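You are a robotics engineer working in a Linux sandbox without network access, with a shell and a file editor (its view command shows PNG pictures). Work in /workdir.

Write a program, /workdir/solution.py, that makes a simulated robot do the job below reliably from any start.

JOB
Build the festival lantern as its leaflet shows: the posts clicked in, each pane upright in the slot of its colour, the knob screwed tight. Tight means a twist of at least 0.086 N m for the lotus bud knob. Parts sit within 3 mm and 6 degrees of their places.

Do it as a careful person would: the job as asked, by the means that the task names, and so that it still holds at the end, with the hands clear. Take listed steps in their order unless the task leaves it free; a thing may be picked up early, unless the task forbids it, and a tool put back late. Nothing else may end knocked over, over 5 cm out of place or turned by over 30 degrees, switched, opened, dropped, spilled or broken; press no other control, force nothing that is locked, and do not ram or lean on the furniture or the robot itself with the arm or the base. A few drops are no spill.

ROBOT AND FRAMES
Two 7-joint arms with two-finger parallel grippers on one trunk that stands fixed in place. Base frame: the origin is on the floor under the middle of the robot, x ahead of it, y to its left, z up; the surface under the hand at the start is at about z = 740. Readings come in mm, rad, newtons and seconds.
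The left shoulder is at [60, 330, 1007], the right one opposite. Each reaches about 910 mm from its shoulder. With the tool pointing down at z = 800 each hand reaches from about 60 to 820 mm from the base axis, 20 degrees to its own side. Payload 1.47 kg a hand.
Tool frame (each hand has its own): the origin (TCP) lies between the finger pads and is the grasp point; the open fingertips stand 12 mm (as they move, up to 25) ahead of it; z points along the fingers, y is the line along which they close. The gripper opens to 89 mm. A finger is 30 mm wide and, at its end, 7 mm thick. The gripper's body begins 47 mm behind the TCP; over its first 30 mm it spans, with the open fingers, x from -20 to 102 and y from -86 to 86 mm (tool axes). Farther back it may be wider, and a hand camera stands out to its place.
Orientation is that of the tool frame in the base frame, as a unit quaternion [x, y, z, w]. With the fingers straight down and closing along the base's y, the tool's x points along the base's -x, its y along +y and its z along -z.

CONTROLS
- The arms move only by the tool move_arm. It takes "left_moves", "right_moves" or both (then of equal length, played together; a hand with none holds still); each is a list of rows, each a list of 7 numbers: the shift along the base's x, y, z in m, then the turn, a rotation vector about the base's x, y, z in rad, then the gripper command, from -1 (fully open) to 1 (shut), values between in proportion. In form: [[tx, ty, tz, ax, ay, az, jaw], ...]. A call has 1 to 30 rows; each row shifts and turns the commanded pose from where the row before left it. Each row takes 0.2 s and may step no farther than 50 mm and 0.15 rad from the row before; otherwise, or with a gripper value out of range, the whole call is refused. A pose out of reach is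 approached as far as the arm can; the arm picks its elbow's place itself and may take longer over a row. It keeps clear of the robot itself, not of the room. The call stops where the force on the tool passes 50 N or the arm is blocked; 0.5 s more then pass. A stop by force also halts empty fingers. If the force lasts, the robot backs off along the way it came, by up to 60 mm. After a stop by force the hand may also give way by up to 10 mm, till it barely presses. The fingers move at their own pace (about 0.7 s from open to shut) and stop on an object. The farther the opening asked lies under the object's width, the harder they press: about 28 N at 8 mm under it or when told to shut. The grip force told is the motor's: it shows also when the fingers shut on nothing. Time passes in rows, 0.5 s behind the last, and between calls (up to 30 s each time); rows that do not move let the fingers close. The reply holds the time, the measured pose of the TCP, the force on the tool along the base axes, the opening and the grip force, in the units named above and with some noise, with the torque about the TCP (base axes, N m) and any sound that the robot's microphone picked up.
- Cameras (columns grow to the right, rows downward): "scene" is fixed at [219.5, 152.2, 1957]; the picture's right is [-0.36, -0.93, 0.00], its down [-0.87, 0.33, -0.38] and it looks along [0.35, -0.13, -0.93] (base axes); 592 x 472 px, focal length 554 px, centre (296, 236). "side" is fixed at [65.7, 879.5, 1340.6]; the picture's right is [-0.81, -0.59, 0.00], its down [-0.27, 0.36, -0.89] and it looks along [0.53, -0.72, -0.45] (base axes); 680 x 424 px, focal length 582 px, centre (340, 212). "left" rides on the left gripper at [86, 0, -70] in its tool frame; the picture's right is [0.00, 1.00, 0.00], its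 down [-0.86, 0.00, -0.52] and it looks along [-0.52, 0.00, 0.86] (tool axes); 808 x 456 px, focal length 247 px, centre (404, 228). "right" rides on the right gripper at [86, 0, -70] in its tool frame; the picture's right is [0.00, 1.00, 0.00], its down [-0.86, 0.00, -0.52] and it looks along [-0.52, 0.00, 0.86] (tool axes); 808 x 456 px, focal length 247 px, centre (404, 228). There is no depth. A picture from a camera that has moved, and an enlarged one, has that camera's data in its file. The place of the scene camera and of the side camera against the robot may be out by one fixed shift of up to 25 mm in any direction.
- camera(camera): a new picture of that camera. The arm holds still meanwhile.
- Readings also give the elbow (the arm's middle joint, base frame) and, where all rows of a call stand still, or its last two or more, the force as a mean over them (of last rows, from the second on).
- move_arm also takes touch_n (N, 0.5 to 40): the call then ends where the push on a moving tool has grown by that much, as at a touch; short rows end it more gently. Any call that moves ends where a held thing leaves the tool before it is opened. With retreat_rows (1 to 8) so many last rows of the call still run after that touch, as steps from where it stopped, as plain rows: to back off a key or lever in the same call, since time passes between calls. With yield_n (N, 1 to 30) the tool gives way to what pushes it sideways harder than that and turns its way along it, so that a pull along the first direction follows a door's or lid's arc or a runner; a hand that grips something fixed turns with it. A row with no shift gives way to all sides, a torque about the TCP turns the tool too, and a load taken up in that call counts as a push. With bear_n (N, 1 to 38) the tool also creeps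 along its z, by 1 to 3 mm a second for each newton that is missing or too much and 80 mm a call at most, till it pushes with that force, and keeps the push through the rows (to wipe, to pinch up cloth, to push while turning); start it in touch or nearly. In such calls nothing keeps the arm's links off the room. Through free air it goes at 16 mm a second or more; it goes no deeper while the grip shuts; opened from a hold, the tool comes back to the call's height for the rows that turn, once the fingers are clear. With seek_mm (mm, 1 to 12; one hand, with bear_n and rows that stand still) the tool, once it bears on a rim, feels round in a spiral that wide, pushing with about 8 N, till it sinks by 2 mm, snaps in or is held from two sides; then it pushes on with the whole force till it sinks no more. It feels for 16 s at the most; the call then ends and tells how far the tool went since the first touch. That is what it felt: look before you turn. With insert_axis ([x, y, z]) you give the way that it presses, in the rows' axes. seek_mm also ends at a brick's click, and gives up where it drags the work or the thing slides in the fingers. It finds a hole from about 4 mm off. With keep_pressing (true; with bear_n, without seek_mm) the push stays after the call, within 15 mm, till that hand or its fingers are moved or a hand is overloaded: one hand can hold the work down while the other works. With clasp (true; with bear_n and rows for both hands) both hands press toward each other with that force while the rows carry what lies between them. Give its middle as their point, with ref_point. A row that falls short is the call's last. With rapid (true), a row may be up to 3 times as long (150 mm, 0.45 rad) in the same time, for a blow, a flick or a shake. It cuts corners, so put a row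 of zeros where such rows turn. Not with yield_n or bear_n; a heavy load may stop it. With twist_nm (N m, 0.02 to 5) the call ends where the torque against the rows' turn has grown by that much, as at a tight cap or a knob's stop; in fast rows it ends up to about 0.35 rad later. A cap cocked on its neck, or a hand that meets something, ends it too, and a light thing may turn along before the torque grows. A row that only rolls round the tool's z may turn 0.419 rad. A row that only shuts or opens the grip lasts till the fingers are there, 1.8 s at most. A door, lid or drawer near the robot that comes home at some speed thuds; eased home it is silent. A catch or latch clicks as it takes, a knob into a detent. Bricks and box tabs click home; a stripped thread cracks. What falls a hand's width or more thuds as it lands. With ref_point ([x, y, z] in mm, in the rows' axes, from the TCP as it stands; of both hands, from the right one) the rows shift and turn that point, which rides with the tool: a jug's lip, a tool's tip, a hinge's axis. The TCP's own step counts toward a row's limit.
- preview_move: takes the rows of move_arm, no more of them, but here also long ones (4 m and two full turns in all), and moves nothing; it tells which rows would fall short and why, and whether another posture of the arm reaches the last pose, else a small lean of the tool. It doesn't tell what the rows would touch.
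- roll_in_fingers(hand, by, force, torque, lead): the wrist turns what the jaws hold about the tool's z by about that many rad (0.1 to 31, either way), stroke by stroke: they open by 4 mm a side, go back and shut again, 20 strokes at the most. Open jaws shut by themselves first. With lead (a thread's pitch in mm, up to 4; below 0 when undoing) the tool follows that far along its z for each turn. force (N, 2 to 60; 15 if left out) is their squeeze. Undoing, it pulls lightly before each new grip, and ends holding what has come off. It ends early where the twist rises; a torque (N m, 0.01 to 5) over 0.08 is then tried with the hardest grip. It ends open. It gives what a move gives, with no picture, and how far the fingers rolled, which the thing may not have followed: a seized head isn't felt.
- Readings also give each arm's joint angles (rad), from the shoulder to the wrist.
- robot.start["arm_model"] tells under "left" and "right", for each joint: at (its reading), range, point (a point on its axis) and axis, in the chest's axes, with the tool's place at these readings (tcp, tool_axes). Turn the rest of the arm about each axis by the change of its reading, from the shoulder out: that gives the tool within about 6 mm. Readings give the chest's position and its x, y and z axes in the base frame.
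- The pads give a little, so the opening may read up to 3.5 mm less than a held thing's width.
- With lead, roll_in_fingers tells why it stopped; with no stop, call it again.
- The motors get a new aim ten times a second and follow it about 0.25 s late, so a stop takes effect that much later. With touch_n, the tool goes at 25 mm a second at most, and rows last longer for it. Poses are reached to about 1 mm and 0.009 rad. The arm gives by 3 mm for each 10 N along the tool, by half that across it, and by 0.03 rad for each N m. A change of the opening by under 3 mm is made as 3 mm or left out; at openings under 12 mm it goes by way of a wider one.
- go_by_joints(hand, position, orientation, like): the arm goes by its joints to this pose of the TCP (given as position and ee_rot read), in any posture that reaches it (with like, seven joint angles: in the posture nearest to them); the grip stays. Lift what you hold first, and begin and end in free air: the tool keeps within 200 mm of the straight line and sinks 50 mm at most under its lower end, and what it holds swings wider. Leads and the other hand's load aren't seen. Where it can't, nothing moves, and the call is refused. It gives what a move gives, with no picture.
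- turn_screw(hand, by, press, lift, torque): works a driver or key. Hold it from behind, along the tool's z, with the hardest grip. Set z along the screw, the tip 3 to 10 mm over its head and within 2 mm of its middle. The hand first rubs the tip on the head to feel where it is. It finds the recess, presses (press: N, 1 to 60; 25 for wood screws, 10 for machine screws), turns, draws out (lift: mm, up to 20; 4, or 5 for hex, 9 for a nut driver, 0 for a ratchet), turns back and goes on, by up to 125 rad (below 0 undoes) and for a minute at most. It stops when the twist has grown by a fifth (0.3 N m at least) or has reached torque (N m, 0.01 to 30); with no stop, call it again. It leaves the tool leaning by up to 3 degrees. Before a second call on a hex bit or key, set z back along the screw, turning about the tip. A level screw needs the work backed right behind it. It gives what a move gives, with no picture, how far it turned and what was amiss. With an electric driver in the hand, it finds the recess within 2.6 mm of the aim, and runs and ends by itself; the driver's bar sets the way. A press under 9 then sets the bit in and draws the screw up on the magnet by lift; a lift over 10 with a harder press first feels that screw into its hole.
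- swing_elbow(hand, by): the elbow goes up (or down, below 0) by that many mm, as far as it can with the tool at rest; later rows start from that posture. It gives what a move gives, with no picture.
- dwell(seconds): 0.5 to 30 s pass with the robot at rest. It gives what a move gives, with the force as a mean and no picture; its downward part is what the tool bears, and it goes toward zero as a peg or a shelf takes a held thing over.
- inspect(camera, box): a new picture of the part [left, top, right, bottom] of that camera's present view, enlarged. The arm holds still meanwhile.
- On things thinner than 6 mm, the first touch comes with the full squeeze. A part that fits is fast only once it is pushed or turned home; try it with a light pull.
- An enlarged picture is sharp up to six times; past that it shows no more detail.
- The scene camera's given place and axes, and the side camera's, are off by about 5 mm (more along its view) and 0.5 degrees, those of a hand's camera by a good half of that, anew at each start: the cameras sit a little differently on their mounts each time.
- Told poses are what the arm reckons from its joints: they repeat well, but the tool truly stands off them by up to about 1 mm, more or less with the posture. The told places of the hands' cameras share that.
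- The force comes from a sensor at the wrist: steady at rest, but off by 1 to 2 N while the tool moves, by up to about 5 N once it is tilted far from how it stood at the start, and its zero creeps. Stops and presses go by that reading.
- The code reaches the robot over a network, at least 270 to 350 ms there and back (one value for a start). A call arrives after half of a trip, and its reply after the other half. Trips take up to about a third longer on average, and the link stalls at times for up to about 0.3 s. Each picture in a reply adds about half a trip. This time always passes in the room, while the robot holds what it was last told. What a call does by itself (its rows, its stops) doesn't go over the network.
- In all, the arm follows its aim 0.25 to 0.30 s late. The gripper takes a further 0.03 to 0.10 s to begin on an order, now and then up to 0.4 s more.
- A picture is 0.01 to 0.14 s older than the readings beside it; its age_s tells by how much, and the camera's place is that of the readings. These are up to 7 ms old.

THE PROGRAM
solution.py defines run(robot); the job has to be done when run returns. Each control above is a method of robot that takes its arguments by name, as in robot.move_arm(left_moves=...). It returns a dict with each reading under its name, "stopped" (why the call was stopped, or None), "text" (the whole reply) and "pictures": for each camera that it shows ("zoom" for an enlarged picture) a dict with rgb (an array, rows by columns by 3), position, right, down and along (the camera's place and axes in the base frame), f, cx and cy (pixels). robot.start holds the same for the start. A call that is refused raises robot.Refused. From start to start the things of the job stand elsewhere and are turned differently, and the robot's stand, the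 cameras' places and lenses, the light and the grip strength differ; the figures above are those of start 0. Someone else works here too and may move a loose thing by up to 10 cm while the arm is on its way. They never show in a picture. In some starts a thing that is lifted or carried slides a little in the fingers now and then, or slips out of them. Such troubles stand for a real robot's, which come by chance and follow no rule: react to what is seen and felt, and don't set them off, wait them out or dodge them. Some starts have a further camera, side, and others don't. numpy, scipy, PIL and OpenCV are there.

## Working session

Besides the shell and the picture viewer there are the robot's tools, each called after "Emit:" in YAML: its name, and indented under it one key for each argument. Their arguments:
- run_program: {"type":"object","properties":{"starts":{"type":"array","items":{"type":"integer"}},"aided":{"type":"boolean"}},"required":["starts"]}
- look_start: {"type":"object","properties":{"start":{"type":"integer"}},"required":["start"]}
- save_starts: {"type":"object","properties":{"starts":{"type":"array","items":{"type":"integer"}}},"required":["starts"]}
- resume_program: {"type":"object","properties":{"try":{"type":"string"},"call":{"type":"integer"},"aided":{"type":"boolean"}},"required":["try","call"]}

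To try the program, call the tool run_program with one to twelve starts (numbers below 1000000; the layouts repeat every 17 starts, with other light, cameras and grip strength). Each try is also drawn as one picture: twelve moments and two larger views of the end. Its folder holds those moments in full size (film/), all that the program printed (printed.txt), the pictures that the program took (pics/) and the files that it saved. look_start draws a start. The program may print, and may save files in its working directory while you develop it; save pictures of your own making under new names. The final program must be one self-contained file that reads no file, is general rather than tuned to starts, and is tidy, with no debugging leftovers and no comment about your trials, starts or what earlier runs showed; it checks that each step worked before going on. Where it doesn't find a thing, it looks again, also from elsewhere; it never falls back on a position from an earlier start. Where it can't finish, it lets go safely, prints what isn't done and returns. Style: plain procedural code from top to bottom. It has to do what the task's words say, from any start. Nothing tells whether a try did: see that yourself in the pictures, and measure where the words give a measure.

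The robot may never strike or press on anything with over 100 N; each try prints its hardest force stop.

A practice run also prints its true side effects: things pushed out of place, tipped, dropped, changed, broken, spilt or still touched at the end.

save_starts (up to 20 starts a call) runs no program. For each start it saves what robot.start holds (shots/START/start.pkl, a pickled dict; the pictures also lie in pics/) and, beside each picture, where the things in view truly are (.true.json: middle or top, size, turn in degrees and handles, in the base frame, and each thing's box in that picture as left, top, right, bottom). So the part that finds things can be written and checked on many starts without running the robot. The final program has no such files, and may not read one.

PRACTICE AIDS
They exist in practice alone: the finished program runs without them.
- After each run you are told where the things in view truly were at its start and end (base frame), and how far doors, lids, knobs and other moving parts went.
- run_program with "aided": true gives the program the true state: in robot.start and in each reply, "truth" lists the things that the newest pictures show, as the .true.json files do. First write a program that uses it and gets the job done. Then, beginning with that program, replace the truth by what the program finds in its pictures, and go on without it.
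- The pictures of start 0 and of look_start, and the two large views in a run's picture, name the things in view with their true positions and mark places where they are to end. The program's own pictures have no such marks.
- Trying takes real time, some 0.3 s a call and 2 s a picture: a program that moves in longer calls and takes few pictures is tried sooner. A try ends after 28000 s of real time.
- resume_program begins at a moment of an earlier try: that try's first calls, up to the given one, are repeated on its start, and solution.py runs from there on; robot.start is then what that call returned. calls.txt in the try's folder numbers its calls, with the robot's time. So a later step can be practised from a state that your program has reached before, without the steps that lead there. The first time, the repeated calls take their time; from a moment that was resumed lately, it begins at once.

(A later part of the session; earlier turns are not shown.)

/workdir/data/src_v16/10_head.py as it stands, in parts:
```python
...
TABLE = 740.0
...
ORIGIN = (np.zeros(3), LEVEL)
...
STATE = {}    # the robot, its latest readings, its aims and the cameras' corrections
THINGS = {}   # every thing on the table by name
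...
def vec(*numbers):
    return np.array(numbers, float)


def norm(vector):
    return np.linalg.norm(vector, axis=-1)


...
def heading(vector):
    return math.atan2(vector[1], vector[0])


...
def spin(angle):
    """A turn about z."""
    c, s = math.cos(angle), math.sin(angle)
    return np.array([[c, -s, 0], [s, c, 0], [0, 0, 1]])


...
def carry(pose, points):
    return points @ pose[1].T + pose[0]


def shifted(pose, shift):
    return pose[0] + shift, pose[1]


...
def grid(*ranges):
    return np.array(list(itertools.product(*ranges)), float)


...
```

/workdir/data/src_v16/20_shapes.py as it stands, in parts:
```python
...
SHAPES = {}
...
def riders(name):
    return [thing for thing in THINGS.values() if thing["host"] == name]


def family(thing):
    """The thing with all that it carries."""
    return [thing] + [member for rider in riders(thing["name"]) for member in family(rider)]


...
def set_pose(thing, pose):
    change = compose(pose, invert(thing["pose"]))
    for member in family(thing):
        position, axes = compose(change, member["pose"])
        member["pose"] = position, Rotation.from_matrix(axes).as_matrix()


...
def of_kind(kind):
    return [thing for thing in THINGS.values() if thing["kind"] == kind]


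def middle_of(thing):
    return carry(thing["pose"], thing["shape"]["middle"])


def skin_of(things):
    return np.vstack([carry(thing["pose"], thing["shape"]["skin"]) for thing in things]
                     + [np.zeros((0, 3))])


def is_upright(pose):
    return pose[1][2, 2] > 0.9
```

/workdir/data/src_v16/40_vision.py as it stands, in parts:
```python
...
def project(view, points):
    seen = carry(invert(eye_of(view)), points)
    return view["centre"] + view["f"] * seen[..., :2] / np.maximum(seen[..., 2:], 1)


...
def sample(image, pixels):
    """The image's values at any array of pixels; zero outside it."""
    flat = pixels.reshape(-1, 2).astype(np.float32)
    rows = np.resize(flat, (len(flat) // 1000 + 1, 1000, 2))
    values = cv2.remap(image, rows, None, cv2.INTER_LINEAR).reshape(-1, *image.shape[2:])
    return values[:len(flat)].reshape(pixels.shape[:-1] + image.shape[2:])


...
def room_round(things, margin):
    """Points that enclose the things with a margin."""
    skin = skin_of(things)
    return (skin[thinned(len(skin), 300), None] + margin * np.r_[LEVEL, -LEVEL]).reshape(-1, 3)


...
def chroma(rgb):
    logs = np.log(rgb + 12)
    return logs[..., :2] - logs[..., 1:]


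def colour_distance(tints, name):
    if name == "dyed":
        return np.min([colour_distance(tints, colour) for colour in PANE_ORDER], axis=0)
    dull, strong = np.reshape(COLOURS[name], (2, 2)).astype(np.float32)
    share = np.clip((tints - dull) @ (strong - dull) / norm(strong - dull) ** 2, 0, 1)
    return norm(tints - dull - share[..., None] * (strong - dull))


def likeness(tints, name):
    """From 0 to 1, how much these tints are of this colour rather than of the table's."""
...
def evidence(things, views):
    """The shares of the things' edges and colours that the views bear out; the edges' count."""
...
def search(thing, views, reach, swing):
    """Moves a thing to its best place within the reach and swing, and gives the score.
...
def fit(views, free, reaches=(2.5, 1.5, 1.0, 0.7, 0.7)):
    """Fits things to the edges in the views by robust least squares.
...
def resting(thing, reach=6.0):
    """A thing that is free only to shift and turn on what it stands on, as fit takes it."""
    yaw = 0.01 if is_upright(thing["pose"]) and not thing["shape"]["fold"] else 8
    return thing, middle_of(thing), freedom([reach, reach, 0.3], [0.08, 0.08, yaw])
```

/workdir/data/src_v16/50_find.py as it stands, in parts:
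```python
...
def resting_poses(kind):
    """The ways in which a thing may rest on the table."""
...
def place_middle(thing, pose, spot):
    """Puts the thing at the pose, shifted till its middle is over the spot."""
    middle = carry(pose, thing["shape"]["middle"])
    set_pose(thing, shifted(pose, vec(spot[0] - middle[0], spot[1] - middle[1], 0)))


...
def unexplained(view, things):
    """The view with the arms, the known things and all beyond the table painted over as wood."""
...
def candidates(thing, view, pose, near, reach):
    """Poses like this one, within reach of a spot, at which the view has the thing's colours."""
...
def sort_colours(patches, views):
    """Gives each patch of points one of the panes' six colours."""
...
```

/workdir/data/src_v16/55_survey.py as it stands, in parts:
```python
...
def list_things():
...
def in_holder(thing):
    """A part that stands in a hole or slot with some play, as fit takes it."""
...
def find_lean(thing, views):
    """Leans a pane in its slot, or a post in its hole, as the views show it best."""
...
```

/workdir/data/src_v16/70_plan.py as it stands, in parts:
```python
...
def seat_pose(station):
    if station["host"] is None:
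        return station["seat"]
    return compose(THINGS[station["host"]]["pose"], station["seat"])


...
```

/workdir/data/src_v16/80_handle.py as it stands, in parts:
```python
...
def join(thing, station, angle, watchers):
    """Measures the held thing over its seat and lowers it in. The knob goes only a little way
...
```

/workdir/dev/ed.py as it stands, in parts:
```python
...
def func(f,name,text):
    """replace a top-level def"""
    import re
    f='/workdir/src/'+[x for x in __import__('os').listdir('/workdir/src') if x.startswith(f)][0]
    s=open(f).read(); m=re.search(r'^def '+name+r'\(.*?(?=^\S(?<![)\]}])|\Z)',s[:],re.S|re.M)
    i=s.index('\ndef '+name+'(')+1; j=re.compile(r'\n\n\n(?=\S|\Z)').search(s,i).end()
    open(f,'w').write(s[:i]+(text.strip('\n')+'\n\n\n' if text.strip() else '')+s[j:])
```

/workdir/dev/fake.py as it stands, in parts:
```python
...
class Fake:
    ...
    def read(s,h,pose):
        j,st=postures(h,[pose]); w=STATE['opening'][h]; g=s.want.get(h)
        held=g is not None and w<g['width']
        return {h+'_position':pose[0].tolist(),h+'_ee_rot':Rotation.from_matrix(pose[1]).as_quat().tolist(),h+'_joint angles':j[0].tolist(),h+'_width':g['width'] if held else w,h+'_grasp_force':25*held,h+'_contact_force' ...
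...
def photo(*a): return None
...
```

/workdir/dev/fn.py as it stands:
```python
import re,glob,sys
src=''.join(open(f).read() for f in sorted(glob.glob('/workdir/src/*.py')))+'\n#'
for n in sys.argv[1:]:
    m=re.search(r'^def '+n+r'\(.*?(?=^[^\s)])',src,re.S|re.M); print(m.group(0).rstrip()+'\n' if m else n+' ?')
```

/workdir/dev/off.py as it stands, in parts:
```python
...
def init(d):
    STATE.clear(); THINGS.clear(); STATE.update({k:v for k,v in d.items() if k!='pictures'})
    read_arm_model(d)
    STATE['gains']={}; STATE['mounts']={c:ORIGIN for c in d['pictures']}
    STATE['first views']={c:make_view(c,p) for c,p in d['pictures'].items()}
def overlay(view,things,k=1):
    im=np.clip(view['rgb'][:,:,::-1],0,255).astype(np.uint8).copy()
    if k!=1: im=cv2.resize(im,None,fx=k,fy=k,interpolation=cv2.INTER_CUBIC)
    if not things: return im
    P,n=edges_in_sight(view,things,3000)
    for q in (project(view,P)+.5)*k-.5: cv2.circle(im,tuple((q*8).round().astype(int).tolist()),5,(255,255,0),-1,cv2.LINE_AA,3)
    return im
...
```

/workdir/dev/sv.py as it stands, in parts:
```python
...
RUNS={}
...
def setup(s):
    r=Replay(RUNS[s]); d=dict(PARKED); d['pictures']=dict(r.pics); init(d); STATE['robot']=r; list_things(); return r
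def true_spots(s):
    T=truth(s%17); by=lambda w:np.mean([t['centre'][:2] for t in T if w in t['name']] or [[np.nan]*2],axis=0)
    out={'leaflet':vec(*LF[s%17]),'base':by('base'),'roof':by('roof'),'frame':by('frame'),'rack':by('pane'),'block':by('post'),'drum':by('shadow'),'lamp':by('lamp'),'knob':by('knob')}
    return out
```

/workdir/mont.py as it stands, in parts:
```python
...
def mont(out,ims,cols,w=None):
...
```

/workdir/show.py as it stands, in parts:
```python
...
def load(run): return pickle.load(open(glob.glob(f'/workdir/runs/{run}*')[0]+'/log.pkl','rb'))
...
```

```bash
cd /workdir && cat > /tmp/a.py <<'E'
import pickle,numpy as np
rows=sum((pickle.load(open(f'/tmp/sv{i}.pkl','rb')) for i in (0,1)),[])
for kind in 'leaflet base roof frame rack block drum lamp knob'.split():
    R=[r for r in rows if r[1]==kind]; good=[r for r in R if r[8]<45]; bad=[r for r in R if r[8]>=45]
    print('==',kind,len({r[0] for r in good}),'starts with a right candidate; missing',sorted({r[0] for r in rows}-{r[0] for r in good}), 'nan',sum(np.isnan(r[8]) for r in R))
    f=lambda r:f"s{r[0]} k{r[2]} sc{r[3]:.2f} m{r[4]:.2f} fam {r[5][0]:.2f} {r[5][1]:.2f} {r[5][2]} firm {r[6][0]:.2f} {r[6][1]:.2f} {r[6][2]} ok{int(r[7])} off{r[8]:.0f}"
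    for r in sorted(good,key=lambda r:max(r[5][0]+r[5][1],r[6][0]+r[6][1]))[:5 if kind in('leaflet','rack') else 2]: print('  right',f(r))
    print('  right score min',min(r[3] for r in good).round(2),'merit min',min(r[4] for r in good).round(2))
    for r in sorted(bad,key=lambda r:-max(r[5][0]+r[5][1],r[6][0]+r[6][1]))[:3]: print('  WRONG',f(r))
    if bad: print('  wrong score max',max(r[3] for r in bad).round(2),'merit max',max(r[4] for r in bad).round(2))
E
python3 /tmp/a.py
```

```text
== leaflet 48 starts with a right candidate; missing [71] nan 0
  right s78 k0 sc0.58 m0.78 fam 0.28 0.61 400 firm 0.28 0.61 400 ok0 off21
  right s80 k1 sc0.58 m0.80 fam 0.22 0.68 400 firm 0.22 0.68 400 ok0 off17
  right s75 k0 sc0.61 m0.96 fam 0.27 0.69 400 firm 0.27 0.69 400 ok0 off22
  right s51 k0 sc0.63 m0.93 fam 0.30 0.70 400 firm 0.30 0.70 400 ok0 off33
  right s55 k0 sc1.32 m1.54 fam 0.45 0.61 400 firm 0.45 0.61 400 ok1 off14
  right score min 0.58 merit min 0.78
  WRONG s71 k0 sc1.18 m1.83 fam 0.66 0.69 400 firm 0.66 0.69 400 ok1 off47
  WRONG s64 k1 sc0.81 m1.49 fam 0.65 0.65 400 firm 0.65 0.65 400 ok1 off98
  WRONG s77 k1 sc0.87 m1.53 fam 0.61 0.66 400 firm 0.61 0.66 400 ok1 off103
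  wrong score max 1.18 merit max 1.83
== base 49 starts with a right candidate; missing [] nan 0
  right s59 k0 sc0.64 m1.15 fam 0.43 0.57 400 firm 0.43 0.57 400 ok0 off20
  right s61 k0 sc0.83 m1.19 fam 0.36 0.67 400 firm 0.36 0.67 400 ok0 off23
  right score min 0.64 merit min 1.15
  WRONG s13 k1 sc0.55 m0.83 fam 0.28 0.51 400 firm 0.28 0.51 400 ok0 off442
  WRONG s77 k1 sc0.55 m0.75 fam 0.25 0.50 400 firm 0.25 0.50 400 ok0 off476
  WRONG s59 k2 sc0.52 m0.91 fam 0.45 0.28 400 firm 0.45 0.28 400 ok0 off395
  wrong score max 0.59 merit max 0.97
== roof 49 starts with a right candidate; missing [] nan 0
  right s68 k0 sc0.99 m1.75 fam 0.51 0.86 400 firm 0.51 0.86 400 ok1 off17
  right s51 k0 sc0.94 m1.74 fam 0.56 0.86 400 firm 0.56 0.86 400 ok1 off8
  right score min 0.94 merit min 1.74
== frame 49 starts with a right candidate; missing [] nan 0
  right s3 k0 sc1.01 m1.67 fam 0.55 0.73 400 firm 0.55 0.73 400 ok1 off10
  right s85 k0 sc0.87 m1.65 fam 0.56 0.76 400 firm 0.56 0.76 400 ok1 off8
  right score min 0.77 merit min 1.58
== rack 47 starts with a right candidate; missing [58, 61] nan 0
  right s22 k2 sc0.05 m0.31 fam 0.21 0.19 399 firm 0.26 0.21 400 ok0 off44
  right s63 k2 sc0.39 m0.58 fam 0.30 0.29 400 firm 0.31 0.31 400 ok0 off15
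  right s25 k0 sc0.65 m1.06 fam 0.53 0.35 390 firm 0.55 0.37 400 ok1 off9
  right s76 k0 sc0.63 m1.26 fam 0.58 0.22 400 firm 0.59 0.33 400 ok1 off19
  right s85 k0 sc0.60 m1.13 fam 0.63 0.29 400 firm 0.56 0.28 400 ok1 off37
  right score min 0.05 merit min 0.31
  WRONG s83 k1 sc0.62 m1.12 fam 0.63 0.37 400 firm 0.54 0.26 400 ok1 off82
  WRONG s18 k1 sc0.58 m1.15 fam 0.57 0.38 400 firm 0.60 0.27 400 ok1 off95
  WRONG s81 k1 sc0.58 m0.96 fam 0.48 0.36 400 firm 0.47 0.26 400 ok0 off69
  wrong score max 0.69 merit max 1.15
== block 48 starts with a right candidate; missing [81] nan 0
  right s52 k1 sc0.49 m0.84 fam 0.34 0.45 400 firm 0.34 0.45 400 ok0 off27
  right s69 k1 sc0.41 m1.21 fam 0.55 0.44 400 firm 0.55 0.44 400 ok1 off41
  right score min 0.41 merit min 0.84
  WRONG s51 k1 sc0.50 m1.31 fam 0.68 0.58 400 firm 0.68 0.58 400 ok1 off51
  WRONG s84 k1 sc0.56 m1.30 fam 0.59 0.49 400 firm 0.59 0.49 400 ok1 off55
  WRONG s82 k1 sc0.52 m1.31 fam 0.60 0.48 400 firm 0.60 0.48 400 ok1 off55
  wrong score max 0.58 merit max 1.31
== drum 49 starts with a right candidate; missing [] nan 0
  right s25 k0 sc0.92 m1.87 fam 0.76 0.41 400 firm 0.76 0.41 400 ok1 off14
  right s61 k0 sc0.74 m1.91 fam 0.82 0.41 400 firm 0.82 0.41 400 ok1 off26
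  right score min 0.66 merit min 1.87
== lamp 49 starts with a right candidate; missing [] nan 0
  right s81 k0 sc0.74 m2.14 fam 0.93 0.61 169 firm 0.93 0.61 169 ok1 off16
  right s55 k0 sc0.71 m2.32 fam 1.00 0.58 260 firm 1.00 0.58 260 ok1 off11
  right score min 0.71 merit min 2.14
== knob 0 starts with a right candidate; missing [1, 3, 11, 13, 15, 16, 18, 19, 21, 22, 25, 30, 50, 51, 52, 53, 54, 55, 56, 57, 58, 59, 60, 61, 62, 63, 64, 65, 66, 67, 68, 69, 70, 71, 72, 73, 74, 75, 76, 77, 78, 79, 80, 81, 82, 83, 84, 85, 86] nan 49
Traceback (most recent call last):
  File "/tmp/a.py", line 8, in <module>
    print('  right score min',min(r[3] for r in good).round(2),'merit min',min(r[4] for r in good).round(2))
                              ~~~^^^^^^^^^^^^^^^^^^^^
ValueError: min() iterable argument is empty
```

```bash
cd /workdir && cat > /tmp/a.py <<'E'
exec(open('/workdir/dev/sv.py').read())
rows=sum((pickle.load(open(f'/tmp/sv{i}.pkl','rb')) for i in (0,1)),[])
mid=lambda r:carry(r[9],SHAPES[r[1]]['middle'])[:2]
f=lambda r:f"k{r[2]} sc{r[3]:.2f} m{r[4]:.2f} fam {r[5][0]:.2f} {r[5][1]:.2f} firm {r[6][0]:.2f} {r[6][1]:.2f} ok{int(r[7])}"
for s in sorted({r[0] for r in rows}):
    T=true_spots(s); sh=np.nanmedian([mid(r)-T[r[1]] for r in rows if r[0]==s and r[2]==0 and r[1] in('roof','frame','base','lamp','drum')],axis=0)
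    for kind in ('leaflet','base','rack','block'):
        R=[r for r in rows if r[0]==s and r[1]==kind]; off=[norm(mid(r)-sh-T[kind]) for r in R]
        lim=40 if kind=='leaflet' else 14
        if not(R and R[0][7] and off[0]<lim):
            print(s,s%17,kind,' | '.join(f(r)+f' off{o:.0f}' for r,o in zip(R,off)))
E
python3 /tmp/a.py
```

```text
51 0 leaflet k0 sc0.63 m0.93 fam 0.30 0.70 firm 0.30 0.70 ok0 off32 | k1 sc0.52 m0.76 fam 0.21 0.67 firm 0.21 0.67 ok0 off68
52 1 rack k0 sc0.76 m1.01 fam 0.36 0.57 firm 0.48 0.34 ok0 off6 | k1 sc0.54 m0.84 fam 0.21 0.44 firm 0.42 0.27 ok0 off74 | k2 sc0.50 m0.71 fam 0.39 0.32 firm 0.29 0.31 ok0 off72
58 7 rack k0 sc0.39 m0.63 fam 0.22 0.27 firm 0.22 0.35 ok0 off420 | k1 sc0.35 m0.59 fam 0.21 0.18 firm 0.25 0.21 ok0 off127 | k2 sc0.10 m0.32 fam 0.15 0.33 firm 0.14 0.29 ok0 off105
59 8 base k0 sc0.64 m1.15 fam 0.43 0.57 firm 0.43 0.57 ok0 off2 | k1 sc0.56 m0.78 fam 0.25 0.46 firm 0.25 0.46 ok0 off459 | k2 sc0.52 m0.91 fam 0.45 0.28 firm 0.45 0.28 ok0 off398
59 8 rack k0 sc0.76 m1.08 fam 0.47 0.47 firm 0.49 0.38 ok1 off15 | k1 sc0.47 m0.90 fam 0.48 0.16 firm 0.47 0.23 ok0 off63 | k2 sc0.26 m0.70 fam 0.34 0.25 firm 0.36 0.30 ok0 off334
61 10 base k0 sc0.83 m1.19 fam 0.36 0.67 firm 0.36 0.67 ok0 off1 | k1 sc0.47 m0.62 fam 0.17 0.38 firm 0.17 0.38 ok0 off385
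61 10 rack k0 sc0.54 m0.87 fam 0.45 0.19 firm 0.43 0.22 ok0 off32 | k1 sc0.51 m0.72 fam 0.35 0.28 firm 0.32 0.33 ok0 off359 | k2 sc0.12 m0.30 fam 0.14 0.14 firm 0.13 0.16 ok0 off82
65 14 rack k0 sc0.86 m0.87 fam 0.44 0.59 firm 0.46 0.30 ok0 off7 | k1 sc0.05 m0.27 fam 0.13 0.12 firm 0.17 0.10 ok0 off96
72 4 base k0 sc0.92 m1.35 fam 0.44 0.70 firm 0.44 0.70 ok0 off4 | k1 sc0.53 m0.68 fam 0.20 0.45 firm 0.20 0.45 ok0 off450
75 7 leaflet k0 sc0.61 m0.96 fam 0.27 0.69 firm 0.27 0.69 ok0 off8
78 10 leaflet k0 sc0.58 m0.78 fam 0.28 0.61 firm 0.28 0.61 ok0 off27 | k1 sc0.56 m1.06 fam 0.43 0.62 firm 0.43 0.62 ok0 off103
80 12 leaflet k0 sc0.84 m1.35 fam 0.50 0.57 firm 0.50 0.57 ok1 off111 | k1 sc0.58 m0.80 fam 0.22 0.68 firm 0.22 0.68 ok0 off24
81 13 block k0 sc0.29 m0.50 fam 0.28 0.15 firm 0.28 0.15 ok0 off191 | k1 sc0.26 m0.51 fam 0.29 0.16 firm 0.29 0.16 ok0 off154
82 14 rack k0 sc0.83 m0.97 fam 0.41 0.56 firm 0.52 0.31 ok0 off4
84 16 base k0 sc0.95 m1.34 fam 0.45 0.75 firm 0.45 0.75 ok0 off7 | k1 sc0.56 m0.66 fam 0.14 0.42 firm 0.14 0.42 ok0 off445
85 0 rack k0 sc0.60 m1.13 fam 0.63 0.29 firm 0.56 0.28 ok1 off34 | k1 sc0.46 m0.89 fam 0.40 0.16 firm 0.45 0.25 ok0 off66 | k2 sc0.43 m0.65 fam 0.27 0.24 firm 0.25 0.34 ok0 off424
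```

```bash
cd /workdir; cat > /tmp/b.py <<'E'
exec(open('/workdir/dev/sv.py').read())
rows=sum((pickle.load(open(f'/tmp/sv{i}.pkl','rb')) for i in (0,1)),[])
ims=[]
for s,kind in [(51,'leaflet'),(75,'leaflet'),(78,'leaflet'),(80,'leaflet'),(58,'rack'),(61,'rack'),(85,'rack'),(81,'block'),(59,'rack')]:
    setup(s); r=[r for r in rows if r[0]==s and r[1]==kind][0]; t=THINGS[kind]; set_pose(t,r[9])
    v=photo('scene',room_round(family(t),60)) if s not in(58,81) else photo('scene')
    im=overlay(v,family(t)); cv2.putText(im,f'{s}',(5,25),0,.9,(0,255,255),2); ims.append(cv2.resize(im,(int(im.shape[1]*min(500/im.shape[1],400/im.shape[0])),int(im.shape[0]*min(500/im.shape[1],400/im.shape[0]))),interpolation=cv2.INTER_AREA))
mont('v/a.png',ims,3)
E
python3 /tmp/b.py
```

```text
(no output)
```

View /workdir/v/a.png

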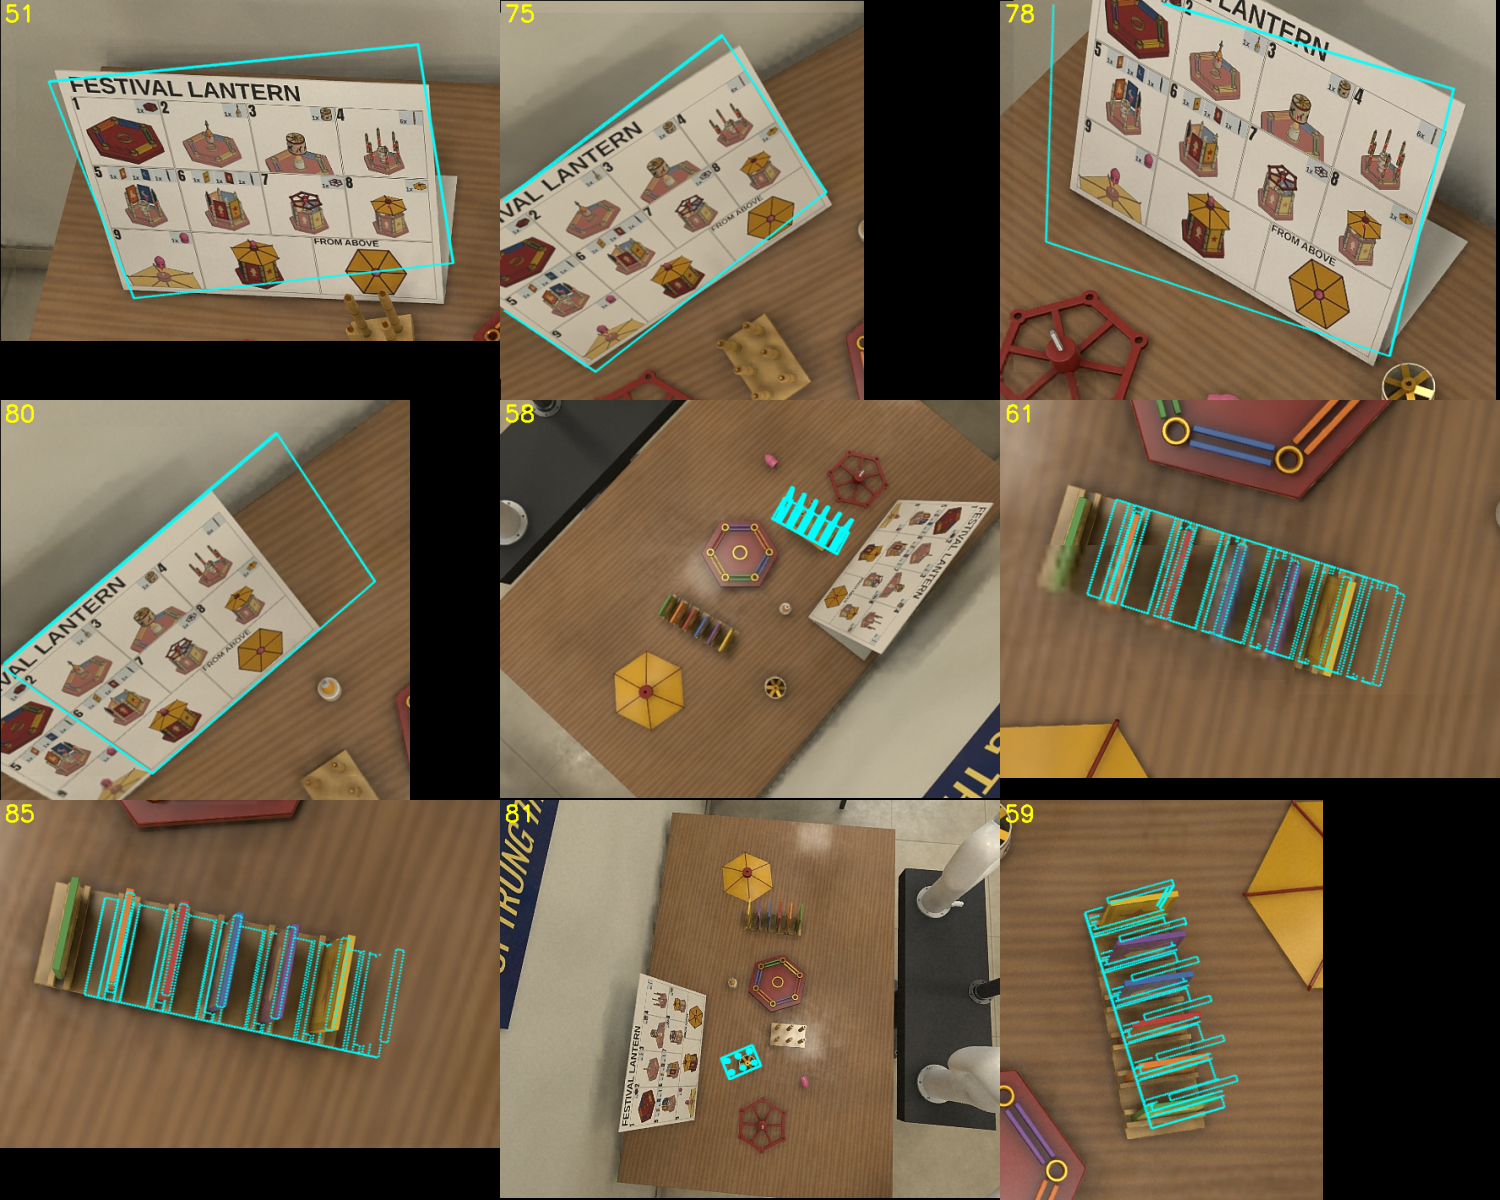

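Emit:
save_starts:
  starts: [1000,1001,1002,1003,1004,1005,1006,1007,1008,1009,1010,1011,1012,1013,1014,1015,1016,1017,1018,1019]

```text
shots/1000: start.pkl, pics/000_scene.true.json, pics/000_right.true.json, pics/000_left.true.json, pics/000_side.true.json
shots/1001: start.pkl, pics/000_scene.true.json, pics/000_right.true.json, pics/000_left.true.json, pics/000_side.true.json
shots/1002: start.pkl, pics/000_scene.true.json, pics/000_right.true.json, pics/000_left.true.json, pics/000_side.true.json
shots/1003: start.pkl, pics/000_scene.true.json, pics/000_right.true.json, pics/000_left.true.json, pics/000_side.true.json
shots/1004: start.pkl, pics/000_scene.true.json, pics/000_right.true.json, pics/000_left.true.json, pics/000_side.true.json
shots/1005: start.pkl, pics/000_scene.true.json, pics/000_right.true.json, pics/000_left.true.json, pics/000_side.true.json
shots/1006: start.pkl, pics/000_scene.true.json, pics/000_right.true.json, pics/000_left.true.json, pics/000_side.true.json
shots/1007: start.pkl, pics/000_scene.true.json, pics/000_right.true.json, pics/000_left.true.json, pics/000_side.true.json
shots/1008: start.pkl, pics/000_scene.true.json, pics/000_right.true.json, pics/000_left.true.json, pics/000_side.true.json
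shots/1009: start.pkl, pics/000_scene.true.json, pics/000_right.true.json, pics/000_left.true.json, pics/000_side.true.json
shots/1010: start.pkl, pics/000_scene.true.json, pics/000_right.true.json, pics/000_left.true.json, pics/000_side.true.json
shots/1011: start.pkl, pics/000_scene.true.json, pics/000_right.true.json, pics/000_left.true.json, pics/000_side.true.json
shots/1012: start.pkl, pics/000_scene.true.json, pics/000_right.true.json, pics/000_left.true.json, pics/000_side.true.json
shots/1013: start.pkl, pics/000_scene.true.json, pics/000_right.true.json, pics/000_left.true.json, pics/000_side.true.json
shots/1014: start.pkl, pics/000_scene.true.json, pics/000_right.true.json, pics/000_left.true.json, pics/000_side.true.json
shots/1015: start.pkl, pics/000_scene.true.json, pics/000_right.true.json, pics/000_left.true.json, pics/000_side.true.json
shots/1016: start.pkl, pics/000_scene.true.json, pics/000_right.true.json, pics/000_left.true.json, pics/000_side.true.json
shots/1017: start.pkl, pics/000_scene.true.json, pics/000_right.true.json, pics/000_left.true.json, pics/000_side.true.json
shots/1018: start.pkl, pics/000_scene.true.json, pics/000_right.true.json, pics/000_left.true.json, pics/000_side.true.json
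shots/1019: start.pkl, pics/000_scene.true.json, pics/000_right.true.json, pics/000_left.true.json, pics/000_side.true.json
```

Emit:
save_starts:
  starts: [1020,1021,1022,1023,1024,1025,1026,1027,1028,1029,1030,1031,1032,1033,1034,1035,1036,1037,1038,1039]

```text
shots/1020: start.pkl, pics/000_scene.true.json, pics/000_right.true.json, pics/000_left.true.json, pics/000_side.true.json
shots/1021: start.pkl, pics/000_scene.true.json, pics/000_right.true.json, pics/000_left.true.json, pics/000_side.true.json
shots/1022: start.pkl, pics/000_scene.true.json, pics/000_right.true.json, pics/000_left.true.json, pics/000_side.true.json
shots/1023: start.pkl, pics/000_scene.true.json, pics/000_right.true.json, pics/000_left.true.json, pics/000_side.true.json
shots/1024: start.pkl, pics/000_scene.true.json, pics/000_right.true.json, pics/000_left.true.json, pics/000_side.true.json
shots/1025: start.pkl, pics/000_scene.true.json, pics/000_right.true.json, pics/000_left.true.json, pics/000_side.true.json
shots/1026: start.pkl, pics/000_scene.true.json, pics/000_right.true.json, pics/000_left.true.json, pics/000_side.true.json
shots/1027: start.pkl, pics/000_scene.true.json, pics/000_right.true.json, pics/000_left.true.json, pics/000_side.true.json
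shots/1028: start.pkl, pics/000_scene.true.json, pics/000_right.true.json, pics/000_left.true.json, pics/000_side.true.json
shots/1029: start.pkl, pics/000_scene.true.json, pics/000_right.true.json, pics/000_left.true.json, pics/000_side.true.json
shots/1030: start.pkl, pics/000_scene.true.json, pics/000_right.true.json, pics/000_left.true.json, pics/000_side.true.json
shots/1031: start.pkl, pics/000_scene.true.json, pics/000_right.true.json, pics/000_left.true.json, pics/000_side.true.json
shots/1032: start.pkl, pics/000_scene.true.json, pics/000_right.true.json, pics/000_left.true.json, pics/000_side.true.json
shots/1033: start.pkl, pics/000_scene.true.json, pics/000_right.true.json, pics/000_left.true.json, pics/000_side.true.json
shots/1034: start.pkl, pics/000_scene.true.json, pics/000_right.true.json, pics/000_left.true.json, pics/000_side.true.json
shots/1035: start.pkl, pics/000_scene.true.json, pics/000_right.true.json, pics/000_left.true.json, pics/000_side.true.json
shots/1036: start.pkl, pics/000_scene.true.json, pics/000_right.true.json, pics/000_left.true.json, pics/000_side.true.json
shots/1037: start.pkl, pics/000_scene.true.json, pics/000_right.true.json, pics/000_left.true.json, pics/000_side.true.json
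shots/1038: start.pkl, pics/000_scene.true.json, pics/000_right.true.json, pics/000_left.true.json, pics/000_side.true.json
shots/1039: start.pkl, pics/000_scene.true.json, pics/000_right.true.json, pics/000_left.true.json, pics/000_side.true.json
```

```bash
cd /workdir && grep -n 'find(\|likely_rests(\|find_lost(\|settle_on(\|settle_anyhow(\|lookouts(\|refresh(' src/*.py | grep -v 'def '; python3 dev/fn.py find_missing look_at find_again find_rolled take_stock | cut -c1-110
```

```text
src/50_find.py:122:        return settle_on(thing, view, [start], 10, 0.1)
src/50_find.py:132:    return settle_on(thing, view, poses, 12, 0.85)
src/50_find.py:152:    for score, pose in likely_rests(thing, view, near, reach):
src/50_find.py:155:        if close and settle_anyhow(thing, close):
src/55_survey.py:44:    views = lookouts()
src/55_survey.py:51:                find(thing, view)
src/55_survey.py:109:        if not settle_on(thing, view, [before], reach, 0.03):
src/55_survey.py:111:            if not (close and settle_on(thing, close, [before], reach, 0.03)):
src/55_survey.py:112:                find(thing, view, middle_of(thing), 140)
src/55_survey.py:191:    settle_on(rack, views[0], [rack["pose"]], 8, 0.03)
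src/55_survey.py:267:        if not find_lost(loose_things()):
src/55_survey.py:270:            refresh(12, 0)
src/57_fallen.py:274:    poses = [pose for view in views[::3] for _, pose in likely_rests(thing, view, spot, 230)[:2]]
src/57_fallen.py:305:    for view in lookouts():
src/57_fallen.py:306:        if find(thing, view):
src/57_fallen.py:318:    return find_lost([THINGS[name] for name in HOLDERS]) and all(
src/80_handle.py:6:        there = settle_on(root, view, [root["pose"]], 10, 0.08)
src/80_handle.py:7:        if there and evidence(firm_family(root), [view])[0] > 0.75 or settle_anyhow(root, view):
src/80_handle.py:10:        if find(root, photo(camera), middle_of(root), 150):
src/80_handle.py:90:    return view is None or settle_on(root, view, [root["pose"]], 5, 0.05) and matches(root, [view])
src/90_job.py:57:        refresh()
src/90_job.py:78:        refresh()
src/90_job.py:140:        refresh()
def find_missing():
    """Finds again whatever has dropped out of a hand or is not where it was."""
    return find_lost([THINGS[name] for name in HOLDERS]) and all(
        find_fallen(thing) or find_rolled(thing) or find_fallen(thing, 1.05)
        for thing in THINGS.values() if thing["lost"] and thing["host"] is None)

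def look_at(thing, hand):
    """Measures a thing from the hand that waits by it. False if it is no longer about there."""
    root, before = root_of(thing), middle_of(thing)
    view = photo(hand, room_round([thing], 20 if root is thing else 45))
    if thing["host"] in HANDS:
        return view is not None and fit_held(thing, [view, photo(thing["host"])], [], 2)
    if view and is_askew(thing):
        fit([view], [afloat(thing, 1.5)])
    elif not find_again(root, hand, view) or view is None:
        return False
    if norm(middle_of(thing) - before) > 12:
        return False
    for rider in riders(root["name"]):
        if rider["kind"] == thing["kind"] and norm(rider["pose"][0] - thing["pose"][0]) < 45:
            find_lean(rider, [view])
    if root is not thing:
        fit([view], [in_holder(thing)], (3, 2, 1.5, 1.0, 0.7))
    elif thing["kind"] == "pane" and not is_askew(thing):
        tell_top(thing, [view])
    if not borne_out([thing], [view]):
        thing.update(host=None, lost=True)
    level_out(root)
    return not thing["lost"]

def find_again(root, hand, view):
    """Fits a loose thing in a close view; if it is not there, looks for it round about."""
    if view is not None:
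        there = settle_on(root, view, [root["pose"]], 10, 0.08)
        if there and evidence(firm_family(root), [view])[0] > 0.75 or settle_anyhow(root, view):
            return True
    for camera in (hand, *fixed_cameras()):
        if find(root, photo(camera), middle_of(root), 150):
            return True
    for member in family(root):
        member["lost"] = True
    return False

def find_rolled(thing):
    """Looks for a part all over the table, and closely at each new spot where it seems to be."""
    start = thing["pose"]
    searched = [middle_of(thing)]
    for view in lookouts():
        if find(thing, view):
            thing["lost"] = True
            if norm((middle_of(thing) - searched)[:, :2]).min() > 100:
                searched.append(middle_of(thing))
                if find_fallen(thing):
                    return True
    set_pose(thing, start)
    return False

def take_stock(robot):
    """Sets up the state from the robot's start."""
    STATE.clear()
    THINGS.clear()
    draw_shapes()
    note(robot.start)
    read_arm_model(robot.start)
    STATE.update({"robot": robot, "gains": {}, "bumps": [], "opening": dict.fromkeys(HANDS, OPEN),
                  "aim": {hand: tool_pose(hand) for hand in HANDS},
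                  "mounts": dict.fromkeys(robot.start["pictures"], ORIGIN)})
    STATE["first views"] = {camera: make_view(camera, picture)
                            for camera, picture in robot.start["pictures"].items()}
```

```bash
cd /workdir && cat dev/ed.py | head -20; cat > /tmp/e.py <<'E'
exec(open('/workdir/dev/ed.py').read())
func('50','likely_rests','''def climb(thing, view):
    """Moves a resting thing from one best place nearby to the next, till it stays there. Gives
    the score. A holder looks much the same one slot further on, so its steps are longer."""
    reach = thing["shape"]["radius"] / 3 + 20 * bool(riders(thing["name"]))
    for _ in range(4):
        before = skin_of([thing])
        score = search(thing, [view], reach, 0.2)
        if norm(skin_of([thing]) - before).max() < max(reach / 3, 10):
            break
    return score


def likely_rests(thing, view, near, reach):
    """The three likeliest poses at rest on the table within reach of a spot, as (score, pose)."""
    start, scored = thing["pose"], []
    blank = unexplained(view, family(thing))
    for rest in resting_poses(thing["kind"]):
        rest = rest[0], spin(heading(start[1][:, 0]) * is_upright(rest)) @ rest[1]
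        for pose in candidates(thing, blank, rest, near, reach):
            set_pose(thing, pose)
            scored.append((climb(thing, view), thing["pose"]))
    set_pose(thing, start)
    return sorted(scored, key=lambda pair: -pair[0])[:3]
''')
E
python3 /tmp/e.py; cat >> dev/sv.py <<'E'
KN={}
for s in range(1000,1040): RUNS[s]=None
_setup=setup
class Saved(Replay):
    def __init__(s,d): s.tiles={'scene':[],'side':[]}; s.pics={c:p for c,p in d['pictures'].items() if c in s.tiles}
def setup(s):
    if RUNS.get(s): return _setup(s)
    d=pickle.load(open(f'/workdir/shots/{s}/start.pkl','rb')); r=Saved(d); d['pictures']=dict(r.pics); init(d); STATE['robot']=r; list_things(); return r
def offsets(s,kinds=None):
    T=true_spots(s); d={k:middle_of(THINGS[k])[:2]-T[k] for k in T if not THINGS[k]['lost'] and not np.isnan(T[k][0])}
    sh=np.median([d[k] for k in ('roof','frame','base','lamp','drum') if k in d] or [[0,0]],axis=0)
    return {k:norm(v-sh) for k,v in d.items()},sh
E
cat > dev/t31.py <<'E'
# ranking of candidates in the wide view, other things known only by order
exec(open('/workdir/dev/sv.py').read())
i,n=int(sys.argv[1]),int(sys.argv[2]); rows=[]; S=eval(sys.argv[3]) if len(sys.argv)>3 else sorted(RUNS)
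for s in S[i::n]:
    r=setup(s); T=true_spots(s); view=photo('scene'); C={}
    for name in ('leaflet','base','roof','frame','block','rack'):
        thing=THINGS[name]; t0=time.time(); C[name]=[]
        for score,pose in likely_rests(thing,view,ORIGIN[0],2000):
            set_pose(thing,pose); C[name].append((score,middle_of(thing)[:2]-T[name],pose))
        good=[c for c in C[name] if norm(c[1])<60]
        if good:
            set_pose(thing,good[0][2])
            for m in family(thing): m['lost']=False
        C[name].append(time.time()-t0)
    sh=np.median([C[k][0][1] for k in ('base','roof','frame')],axis=0)
    for name,c in C.items():
        rows.append((s,name,[(a,norm(b-sh),p) for a,b,p in c[:-1]],c[-1]))
        if len(c)<2 or norm(c[0][1]-sh)>(40 if name=='leaflet' else 14): print(s,s%17,name,' | '.join(f'{a:.2f} off{norm(b-sh):.0f}' for a,b,p in c[:-1]),flush=True)
pickle.dump(rows,open(f'/tmp/rk{i}.pkl','wb'))
E
export OMP_NUM_THREADS=1 OPENBLAS_NUM_THREADS=1; time (python3 dev/t31.py 0 2 & python3 dev/t31.py 1 2; wait)
```

```text
def sub(f,a,b,n=1):
    f='/workdir/src/'+[x for x in __import__('os').listdir('/workdir/src') if x.startswith(f)][0] if '/' not in f else f
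    s=open(f).read(); assert a in s,(f,a); assert n!=1 or s.count(a)==1,('many',f,a); open(f,'w').write(s.replace(a,b))
def func(f,name,text):
    """replace a top-level def"""
    import re
    f='/workdir/src/'+[x for x in __import__('os').listdir('/workdir/src') if x.startswith(f)][0]
    s=open(f).read(); m=re.search(r'^def '+name+r'\(.*?(?=^\S(?<![)\]}])|\Z)',s[:],re.S|re.M)
    i=s.index('\ndef '+name+'(')+1; j=re.compile(r'\n\n\n(?=\S|\Z)').search(s,i).end()
    open(f,'w').write(s[:i]+(text.strip('\n')+'\n\n\n' if text.strip() else '')+s[j:])
11 11 frame 1.02 off14
18 1 rack 0.67 off36 | 0.62 off9 | 0.62 off8
61 10 frame 0.84 off15
61 10 rack 0.57 off33 | 0.57 off6 | 0.56 off7
58 7 rack 0.67 off34 | 0.63 off205 | 0.18 off266
81 13 frame 1.00 off15
81 13 block 0.60 off415 | 0.53 off433 | 0.52 off465
83 15 block 0.62 off446 | 0.48 off407 | 0.46 off6
1001 15 block 0.68 off429 | 0.61 off442 | 0.48 off425
1001 15 rack 0.78 off35 | 0.71 off2
1008 5 base 1.08 off17 | 0.54 off414
1008 5 frame 0.22 off539 | 0.19 off55 | 0.14 off75
1008 5 block 0.82 off15
1011 8 rack 0.70 off233 | 0.56 off6 | 0.56 off6
1013 10 roof 0.16 off289
1022 2 rack 0.54 off72
1036 16 roof 0.24 off302
real	4m51.982s
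user	9m13.931s
sys	0m3.627s
```

```bash
cd /workdir && cat > dev/t32.py <<'E'
exec(open('/workdir/dev/sv.py').read())
i,n=int(sys.argv[1]),int(sys.argv[2]); out=[]
rows=sum((pickle.load(open(f'/tmp/rk{k}.pkl','rb')) for k in (0,1)),[])
bar = grid(range(-26, 27, 2), (-1, 0, 1), [118])
for s in sorted(RUNS)[i::n]:
    R=[r for r in rows if r[0]==s and r[1]=='rack'][0][2]
    if not R: continue
    r=setup(s); T=true_spots(s); rack=THINGS['rack']; panes=of_kind('pane')
    sh=np.median([carry(x[2][0][2],SHAPES[x[1]]['middle'])[:2]-T[x[1]] for x in rows if x[0]==s and x[1] in('base','roof','frame')],axis=0)
    for j,(sc,off,pose) in enumerate(R):
        if j and (off<100 and R[0][1]<100 or sc<.3): continue
        set_pose(rack,pose); close=photo('scene',room_round(family(rack),50)); t0=time.time()
        for k in (0,-1,1):
            for p in panes: p['colour']=None; p['lost']=False; set_pose(p,seat_pose(p['station']))
            set_pose(rack,shifted(pose,35*k*pose[1][:,1])); search(rack,[close],10,.1); fit([close],[resting(rack)])
            for p in panes: find_lean(p,[close])
            fit([close],[in_holder(p) for p in panes],(4,2.5,1.5,1.0))
            patches=[carry(p['pose'],bar) for p in panes]
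            for p,c in zip(panes,sort_colours(patches,[close])): p['colour']=c
            cost=[];lk=[]
            for p,pts in zip(panes,patches):
                t=chroma(sample(close['rgb'],project(close,pts))); cost.append(np.percentile(colour_distance(t,p['colour']),35)); lk.append(likeness(t,p['colour']).mean())
            ev=[evidence([p],[close]) for p in panes]
            out.append((s,j,k,norm(middle_of(rack)[:2]-T['rack']-sh),max(cost),min(lk),min(e[1] for e in ev),min(e[0] for e in ev),evidence([rack],[close])[:2],evidence(family(rack),[close])[:2],''.join(p['colour'][0] for p in panes),time.time()-t0))
pickle.dump(out,open(f'/tmp/rc{i}.pkl','wb'))
E
export OMP_NUM_THREADS=1 OPENBLAS_NUM_THREADS=1; time (python3 dev/t32.py 0 2 & python3 dev/t32.py 1 2; wait)
cat > /tmp/a.py <<'E'
import pickle,numpy as np
R=sum((pickle.load(open(f'/tmp/rc{k}.pkl','rb')) for k in (0,1)),[])
good=[r for r in R if r[3]<16]; bad=[r for r in R if r[3]>=16]
f=lambda r:f"s{r[0]} j{r[1]} k{r[2]} off{r[3]:.0f} cost{r[4]:.2f} bar{r[5]:.2f} col{r[6]:.2f} edg{r[7]:.2f} rack {r[8][0]:.2f} {r[8][1]:.2f} fam {r[9][0]:.2f} {r[9][1]:.2f} {r[10]} {r[11]:.1f}s"
print(len(good),len(bad),'no right:',{r[0] for r in R}-{r[0] for r in good})
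for r in sorted(good,key=lambda r:r[5])[:12]: print('right',f(r))
for r in sorted(bad,key=lambda r:-r[5])[:10]: print('WRONG',f(r))
print({r[10] for r in good})
E
python3 /tmp/a.py
```

```text
89 226 no right: {1022}
right s1011 j2 k0 off14 cost0.41 bar0.01 col0.02 edg0.61 rack 0.41 0.30 fam 0.52 0.23 gorbpy 0.6s
right s1020 j0 k0 off1 cost0.32 bar0.02 col0.03 edg0.49 rack 0.47 0.28 fam 0.51 0.30 ypbrog 0.6s
right s1011 j1 k0 off13 cost0.27 bar0.05 col0.06 edg0.61 rack 0.34 0.22 fam 0.48 0.28 gorbpy 0.6s
right s1002 j0 k0 off7 cost0.27 bar0.07 col0.33 edg0.42 rack 0.40 0.39 fam 0.49 0.43 ypbrog 0.5s
right s1012 j0 k0 off4 cost0.60 bar0.08 col0.21 edg0.49 rack 0.48 0.45 fam 0.62 0.38 gorbpy 0.8s
right s1034 j0 k0 off2 cost0.52 bar0.09 col0.14 edg0.36 rack 0.49 0.32 fam 0.57 0.34 ypbrog 0.6s
right s58 j0 k1 off5 cost0.24 bar0.13 col0.09 edg0.75 rack 0.60 0.36 fam 0.69 0.33 ypbrog 1.4s
right s1023 j0 k0 off3 cost0.40 bar0.15 col0.19 edg0.32 rack 0.35 0.36 fam 0.49 0.34 gorbpy 0.6s
right s1001 j0 k-1 off1 cost0.48 bar0.17 col0.20 edg0.46 rack 0.53 0.37 fam 0.61 0.40 gorbpy 1.2s
right s54 j0 k0 off1 cost0.41 bar0.19 col0.15 edg0.82 rack 0.56 0.31 fam 0.67 0.47 ypbrog 0.5s
right s16 j0 k0 off3 cost0.42 bar0.22 col0.10 edg0.70 rack 0.50 0.35 fam 0.71 0.40 ypbrog 0.5s
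right s73 j0 k0 off3 cost0.39 bar0.22 col0.16 edg0.55 rack 0.54 0.45 fam 0.63 0.44 ypbrog 0.5s
WRONG s1023 j0 k-1 off36 cost0.32 bar0.30 col0.07 edg0.38 rack 0.33 0.35 fam 0.46 0.26 ygorbp 1.1s
WRONG s64 j0 k1 off31 cost0.47 bar0.22 col0.10 edg0.35 rack 0.48 0.38 fam 0.75 0.46 pbrogy 1.6s
WRONG s1035 j0 k-1 off39 cost0.33 bar0.20 col0.05 edg0.29 rack 0.30 0.32 fam 0.50 0.34 ygorbp 1.2s
WRONG s1031 j0 k-1 off33 cost0.32 bar0.18 col0.04 edg0.29 rack 0.36 0.38 fam 0.51 0.31 ygorbp 1.1s
WRONG s1009 j0 k-1 off24 cost0.37 bar0.18 col0.05 edg0.35 rack 0.31 0.28 fam 0.47 0.23 ygorbp 1.1s
WRONG s1000 j0 k1 off33 cost0.30 bar0.17 col0.02 edg0.47 rack 0.44 0.31 fam 0.60 0.38 pbrogy 1.6s
WRONG s25 j0 k-1 off30 cost0.40 bar0.17 col0.01 edg0.37 rack 0.46 0.23 fam 0.50 0.18 ygorbp 0.9s
WRONG s63 j0 k1 off36 cost0.38 bar0.16 col0.06 edg0.36 rack 0.51 0.42 fam 0.73 0.45 pbrogy 1.6s
WRONG s3 j2 k0 off170 cost1.24 bar0.15 col0.15 edg0.08 rack 0.11 0.58 fam 0.17 0.35 bprogy 0.6s
WRONG s51 j0 k1 off33 cost0.30 bar0.14 col0.03 edg0.50 rack 0.62 0.35 fam 0.77 0.40 pbrygo 1.4s
{'gorbpy', 'ypbrog'}
real	1m30.396s
user	2m50.157s
sys	0m0.460s
```

```bash
cd /workdir && cat > /tmp/a.py <<'E'
import pickle,numpy as np
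R=sum((pickle.load(open(f'/tmp/rc{k}.pkl','rb')) for k in (0,1)),[])
M={'fam':lambda r:sum(r[9]),'famcol':lambda r:r[9][1],'fam+rack':lambda r:sum(r[9])+sum(r[8]),'fam+minedge':lambda r:sum(r[9])+.5*r[7],'fam+min':lambda r:sum(r[9])+.5*(r[7]+r[6]+r[5]),'mins':lambda r:r[7]+r[6]+r[5]}
for n,m in M.items():
    d=[]
    for s in {r[0] for r in R}:
        g=[m(r) for r in R if r[0]==s and r[3]<16]; b=[m(r) for r in R if r[0]==s and r[3]>=16]
        if g: d.append((round(float(max(g)-max(b)),2),s))
    print(n,sorted(d)[:9],'right min',round(min(m(r) for r in R if r[3]<16 and r[0]<1000),2),'far max',round(max(m(r) for r in R if r[3]>100),2))
E
python3 /tmp/a.py; cat > /tmp/b.py <<'E'
exec(open('/workdir/dev/sv.py').read())
rows=sum((pickle.load(open(f'/tmp/rk{k}.pkl','rb')) for k in (0,1)),[])
ims=[]
for s in (54,16,73,58,1011,1020,1022,1023):
    setup(s); T=true_spots(s); t=THINGS['rack']; place_middle(t,(vec(0,0,TABLE),spin(1.5)),T['rack'])
    v=photo('scene',room_round(family(t),40)); im=overlay(v,[]); cv2.putText(im,f'{s}',(5,25),0,.9,(0,255,255),2); k=min(380/im.shape[1],330/im.shape[0]); ims.append(cv2.resize(im,None,fx=k,fy=k,interpolation=cv2.INTER_AREA))
mont('v/a.png',ims,4)
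E
python3 /tmp/b.py
```

```text
fam [(-0.19, 1018), (-0.12, 1019), (-0.07, 25), (-0.07, 56), (-0.06, 1011), (-0.06, 1024), (-0.05, 1025), (-0.04, 73), (-0.04, 1026)] right min 1.0 far max 0.73
famcol [(-0.14, 58), (-0.11, 1011), (-0.09, 56), (-0.09, 1026), (-0.06, 54), (-0.06, 1016), (-0.06, 1018), (-0.05, 50), (-0.05, 62)] right min 0.33 far max 0.45
fam+rack [(-0.28, 1018), (-0.21, 1024), (-0.2, 25), (-0.19, 1019), (-0.08, 56), (-0.03, 1025), (-0.01, 1030), (-0.0, 21), (0.01, 1007)] right min 1.77 far max 1.62
fam+minedge [(-0.39, 1018), (-0.13, 1025), (-0.1, 65), (-0.1, 73), (-0.07, 1011), (-0.04, 82), (-0.01, 1002), (0.01, 22), (0.01, 1010)] right min 1.29 far max 0.85
fam+min [(-0.08, 1018), (-0.04, 1011), (0.05, 1023), (0.07, 73), (0.07, 1010), (0.07, 1025), (0.17, 58), (0.19, 1002), (0.2, 65)] right min 1.5 far max 0.94
mins [(-0.38, 1010), (-0.1, 1023), (0.03, 1011), (0.16, 1034), (0.21, 1020), (0.22, 1018), (0.23, 73), (0.24, 1006), (0.24, 1025)] right min 0.93 far max 0.49
```

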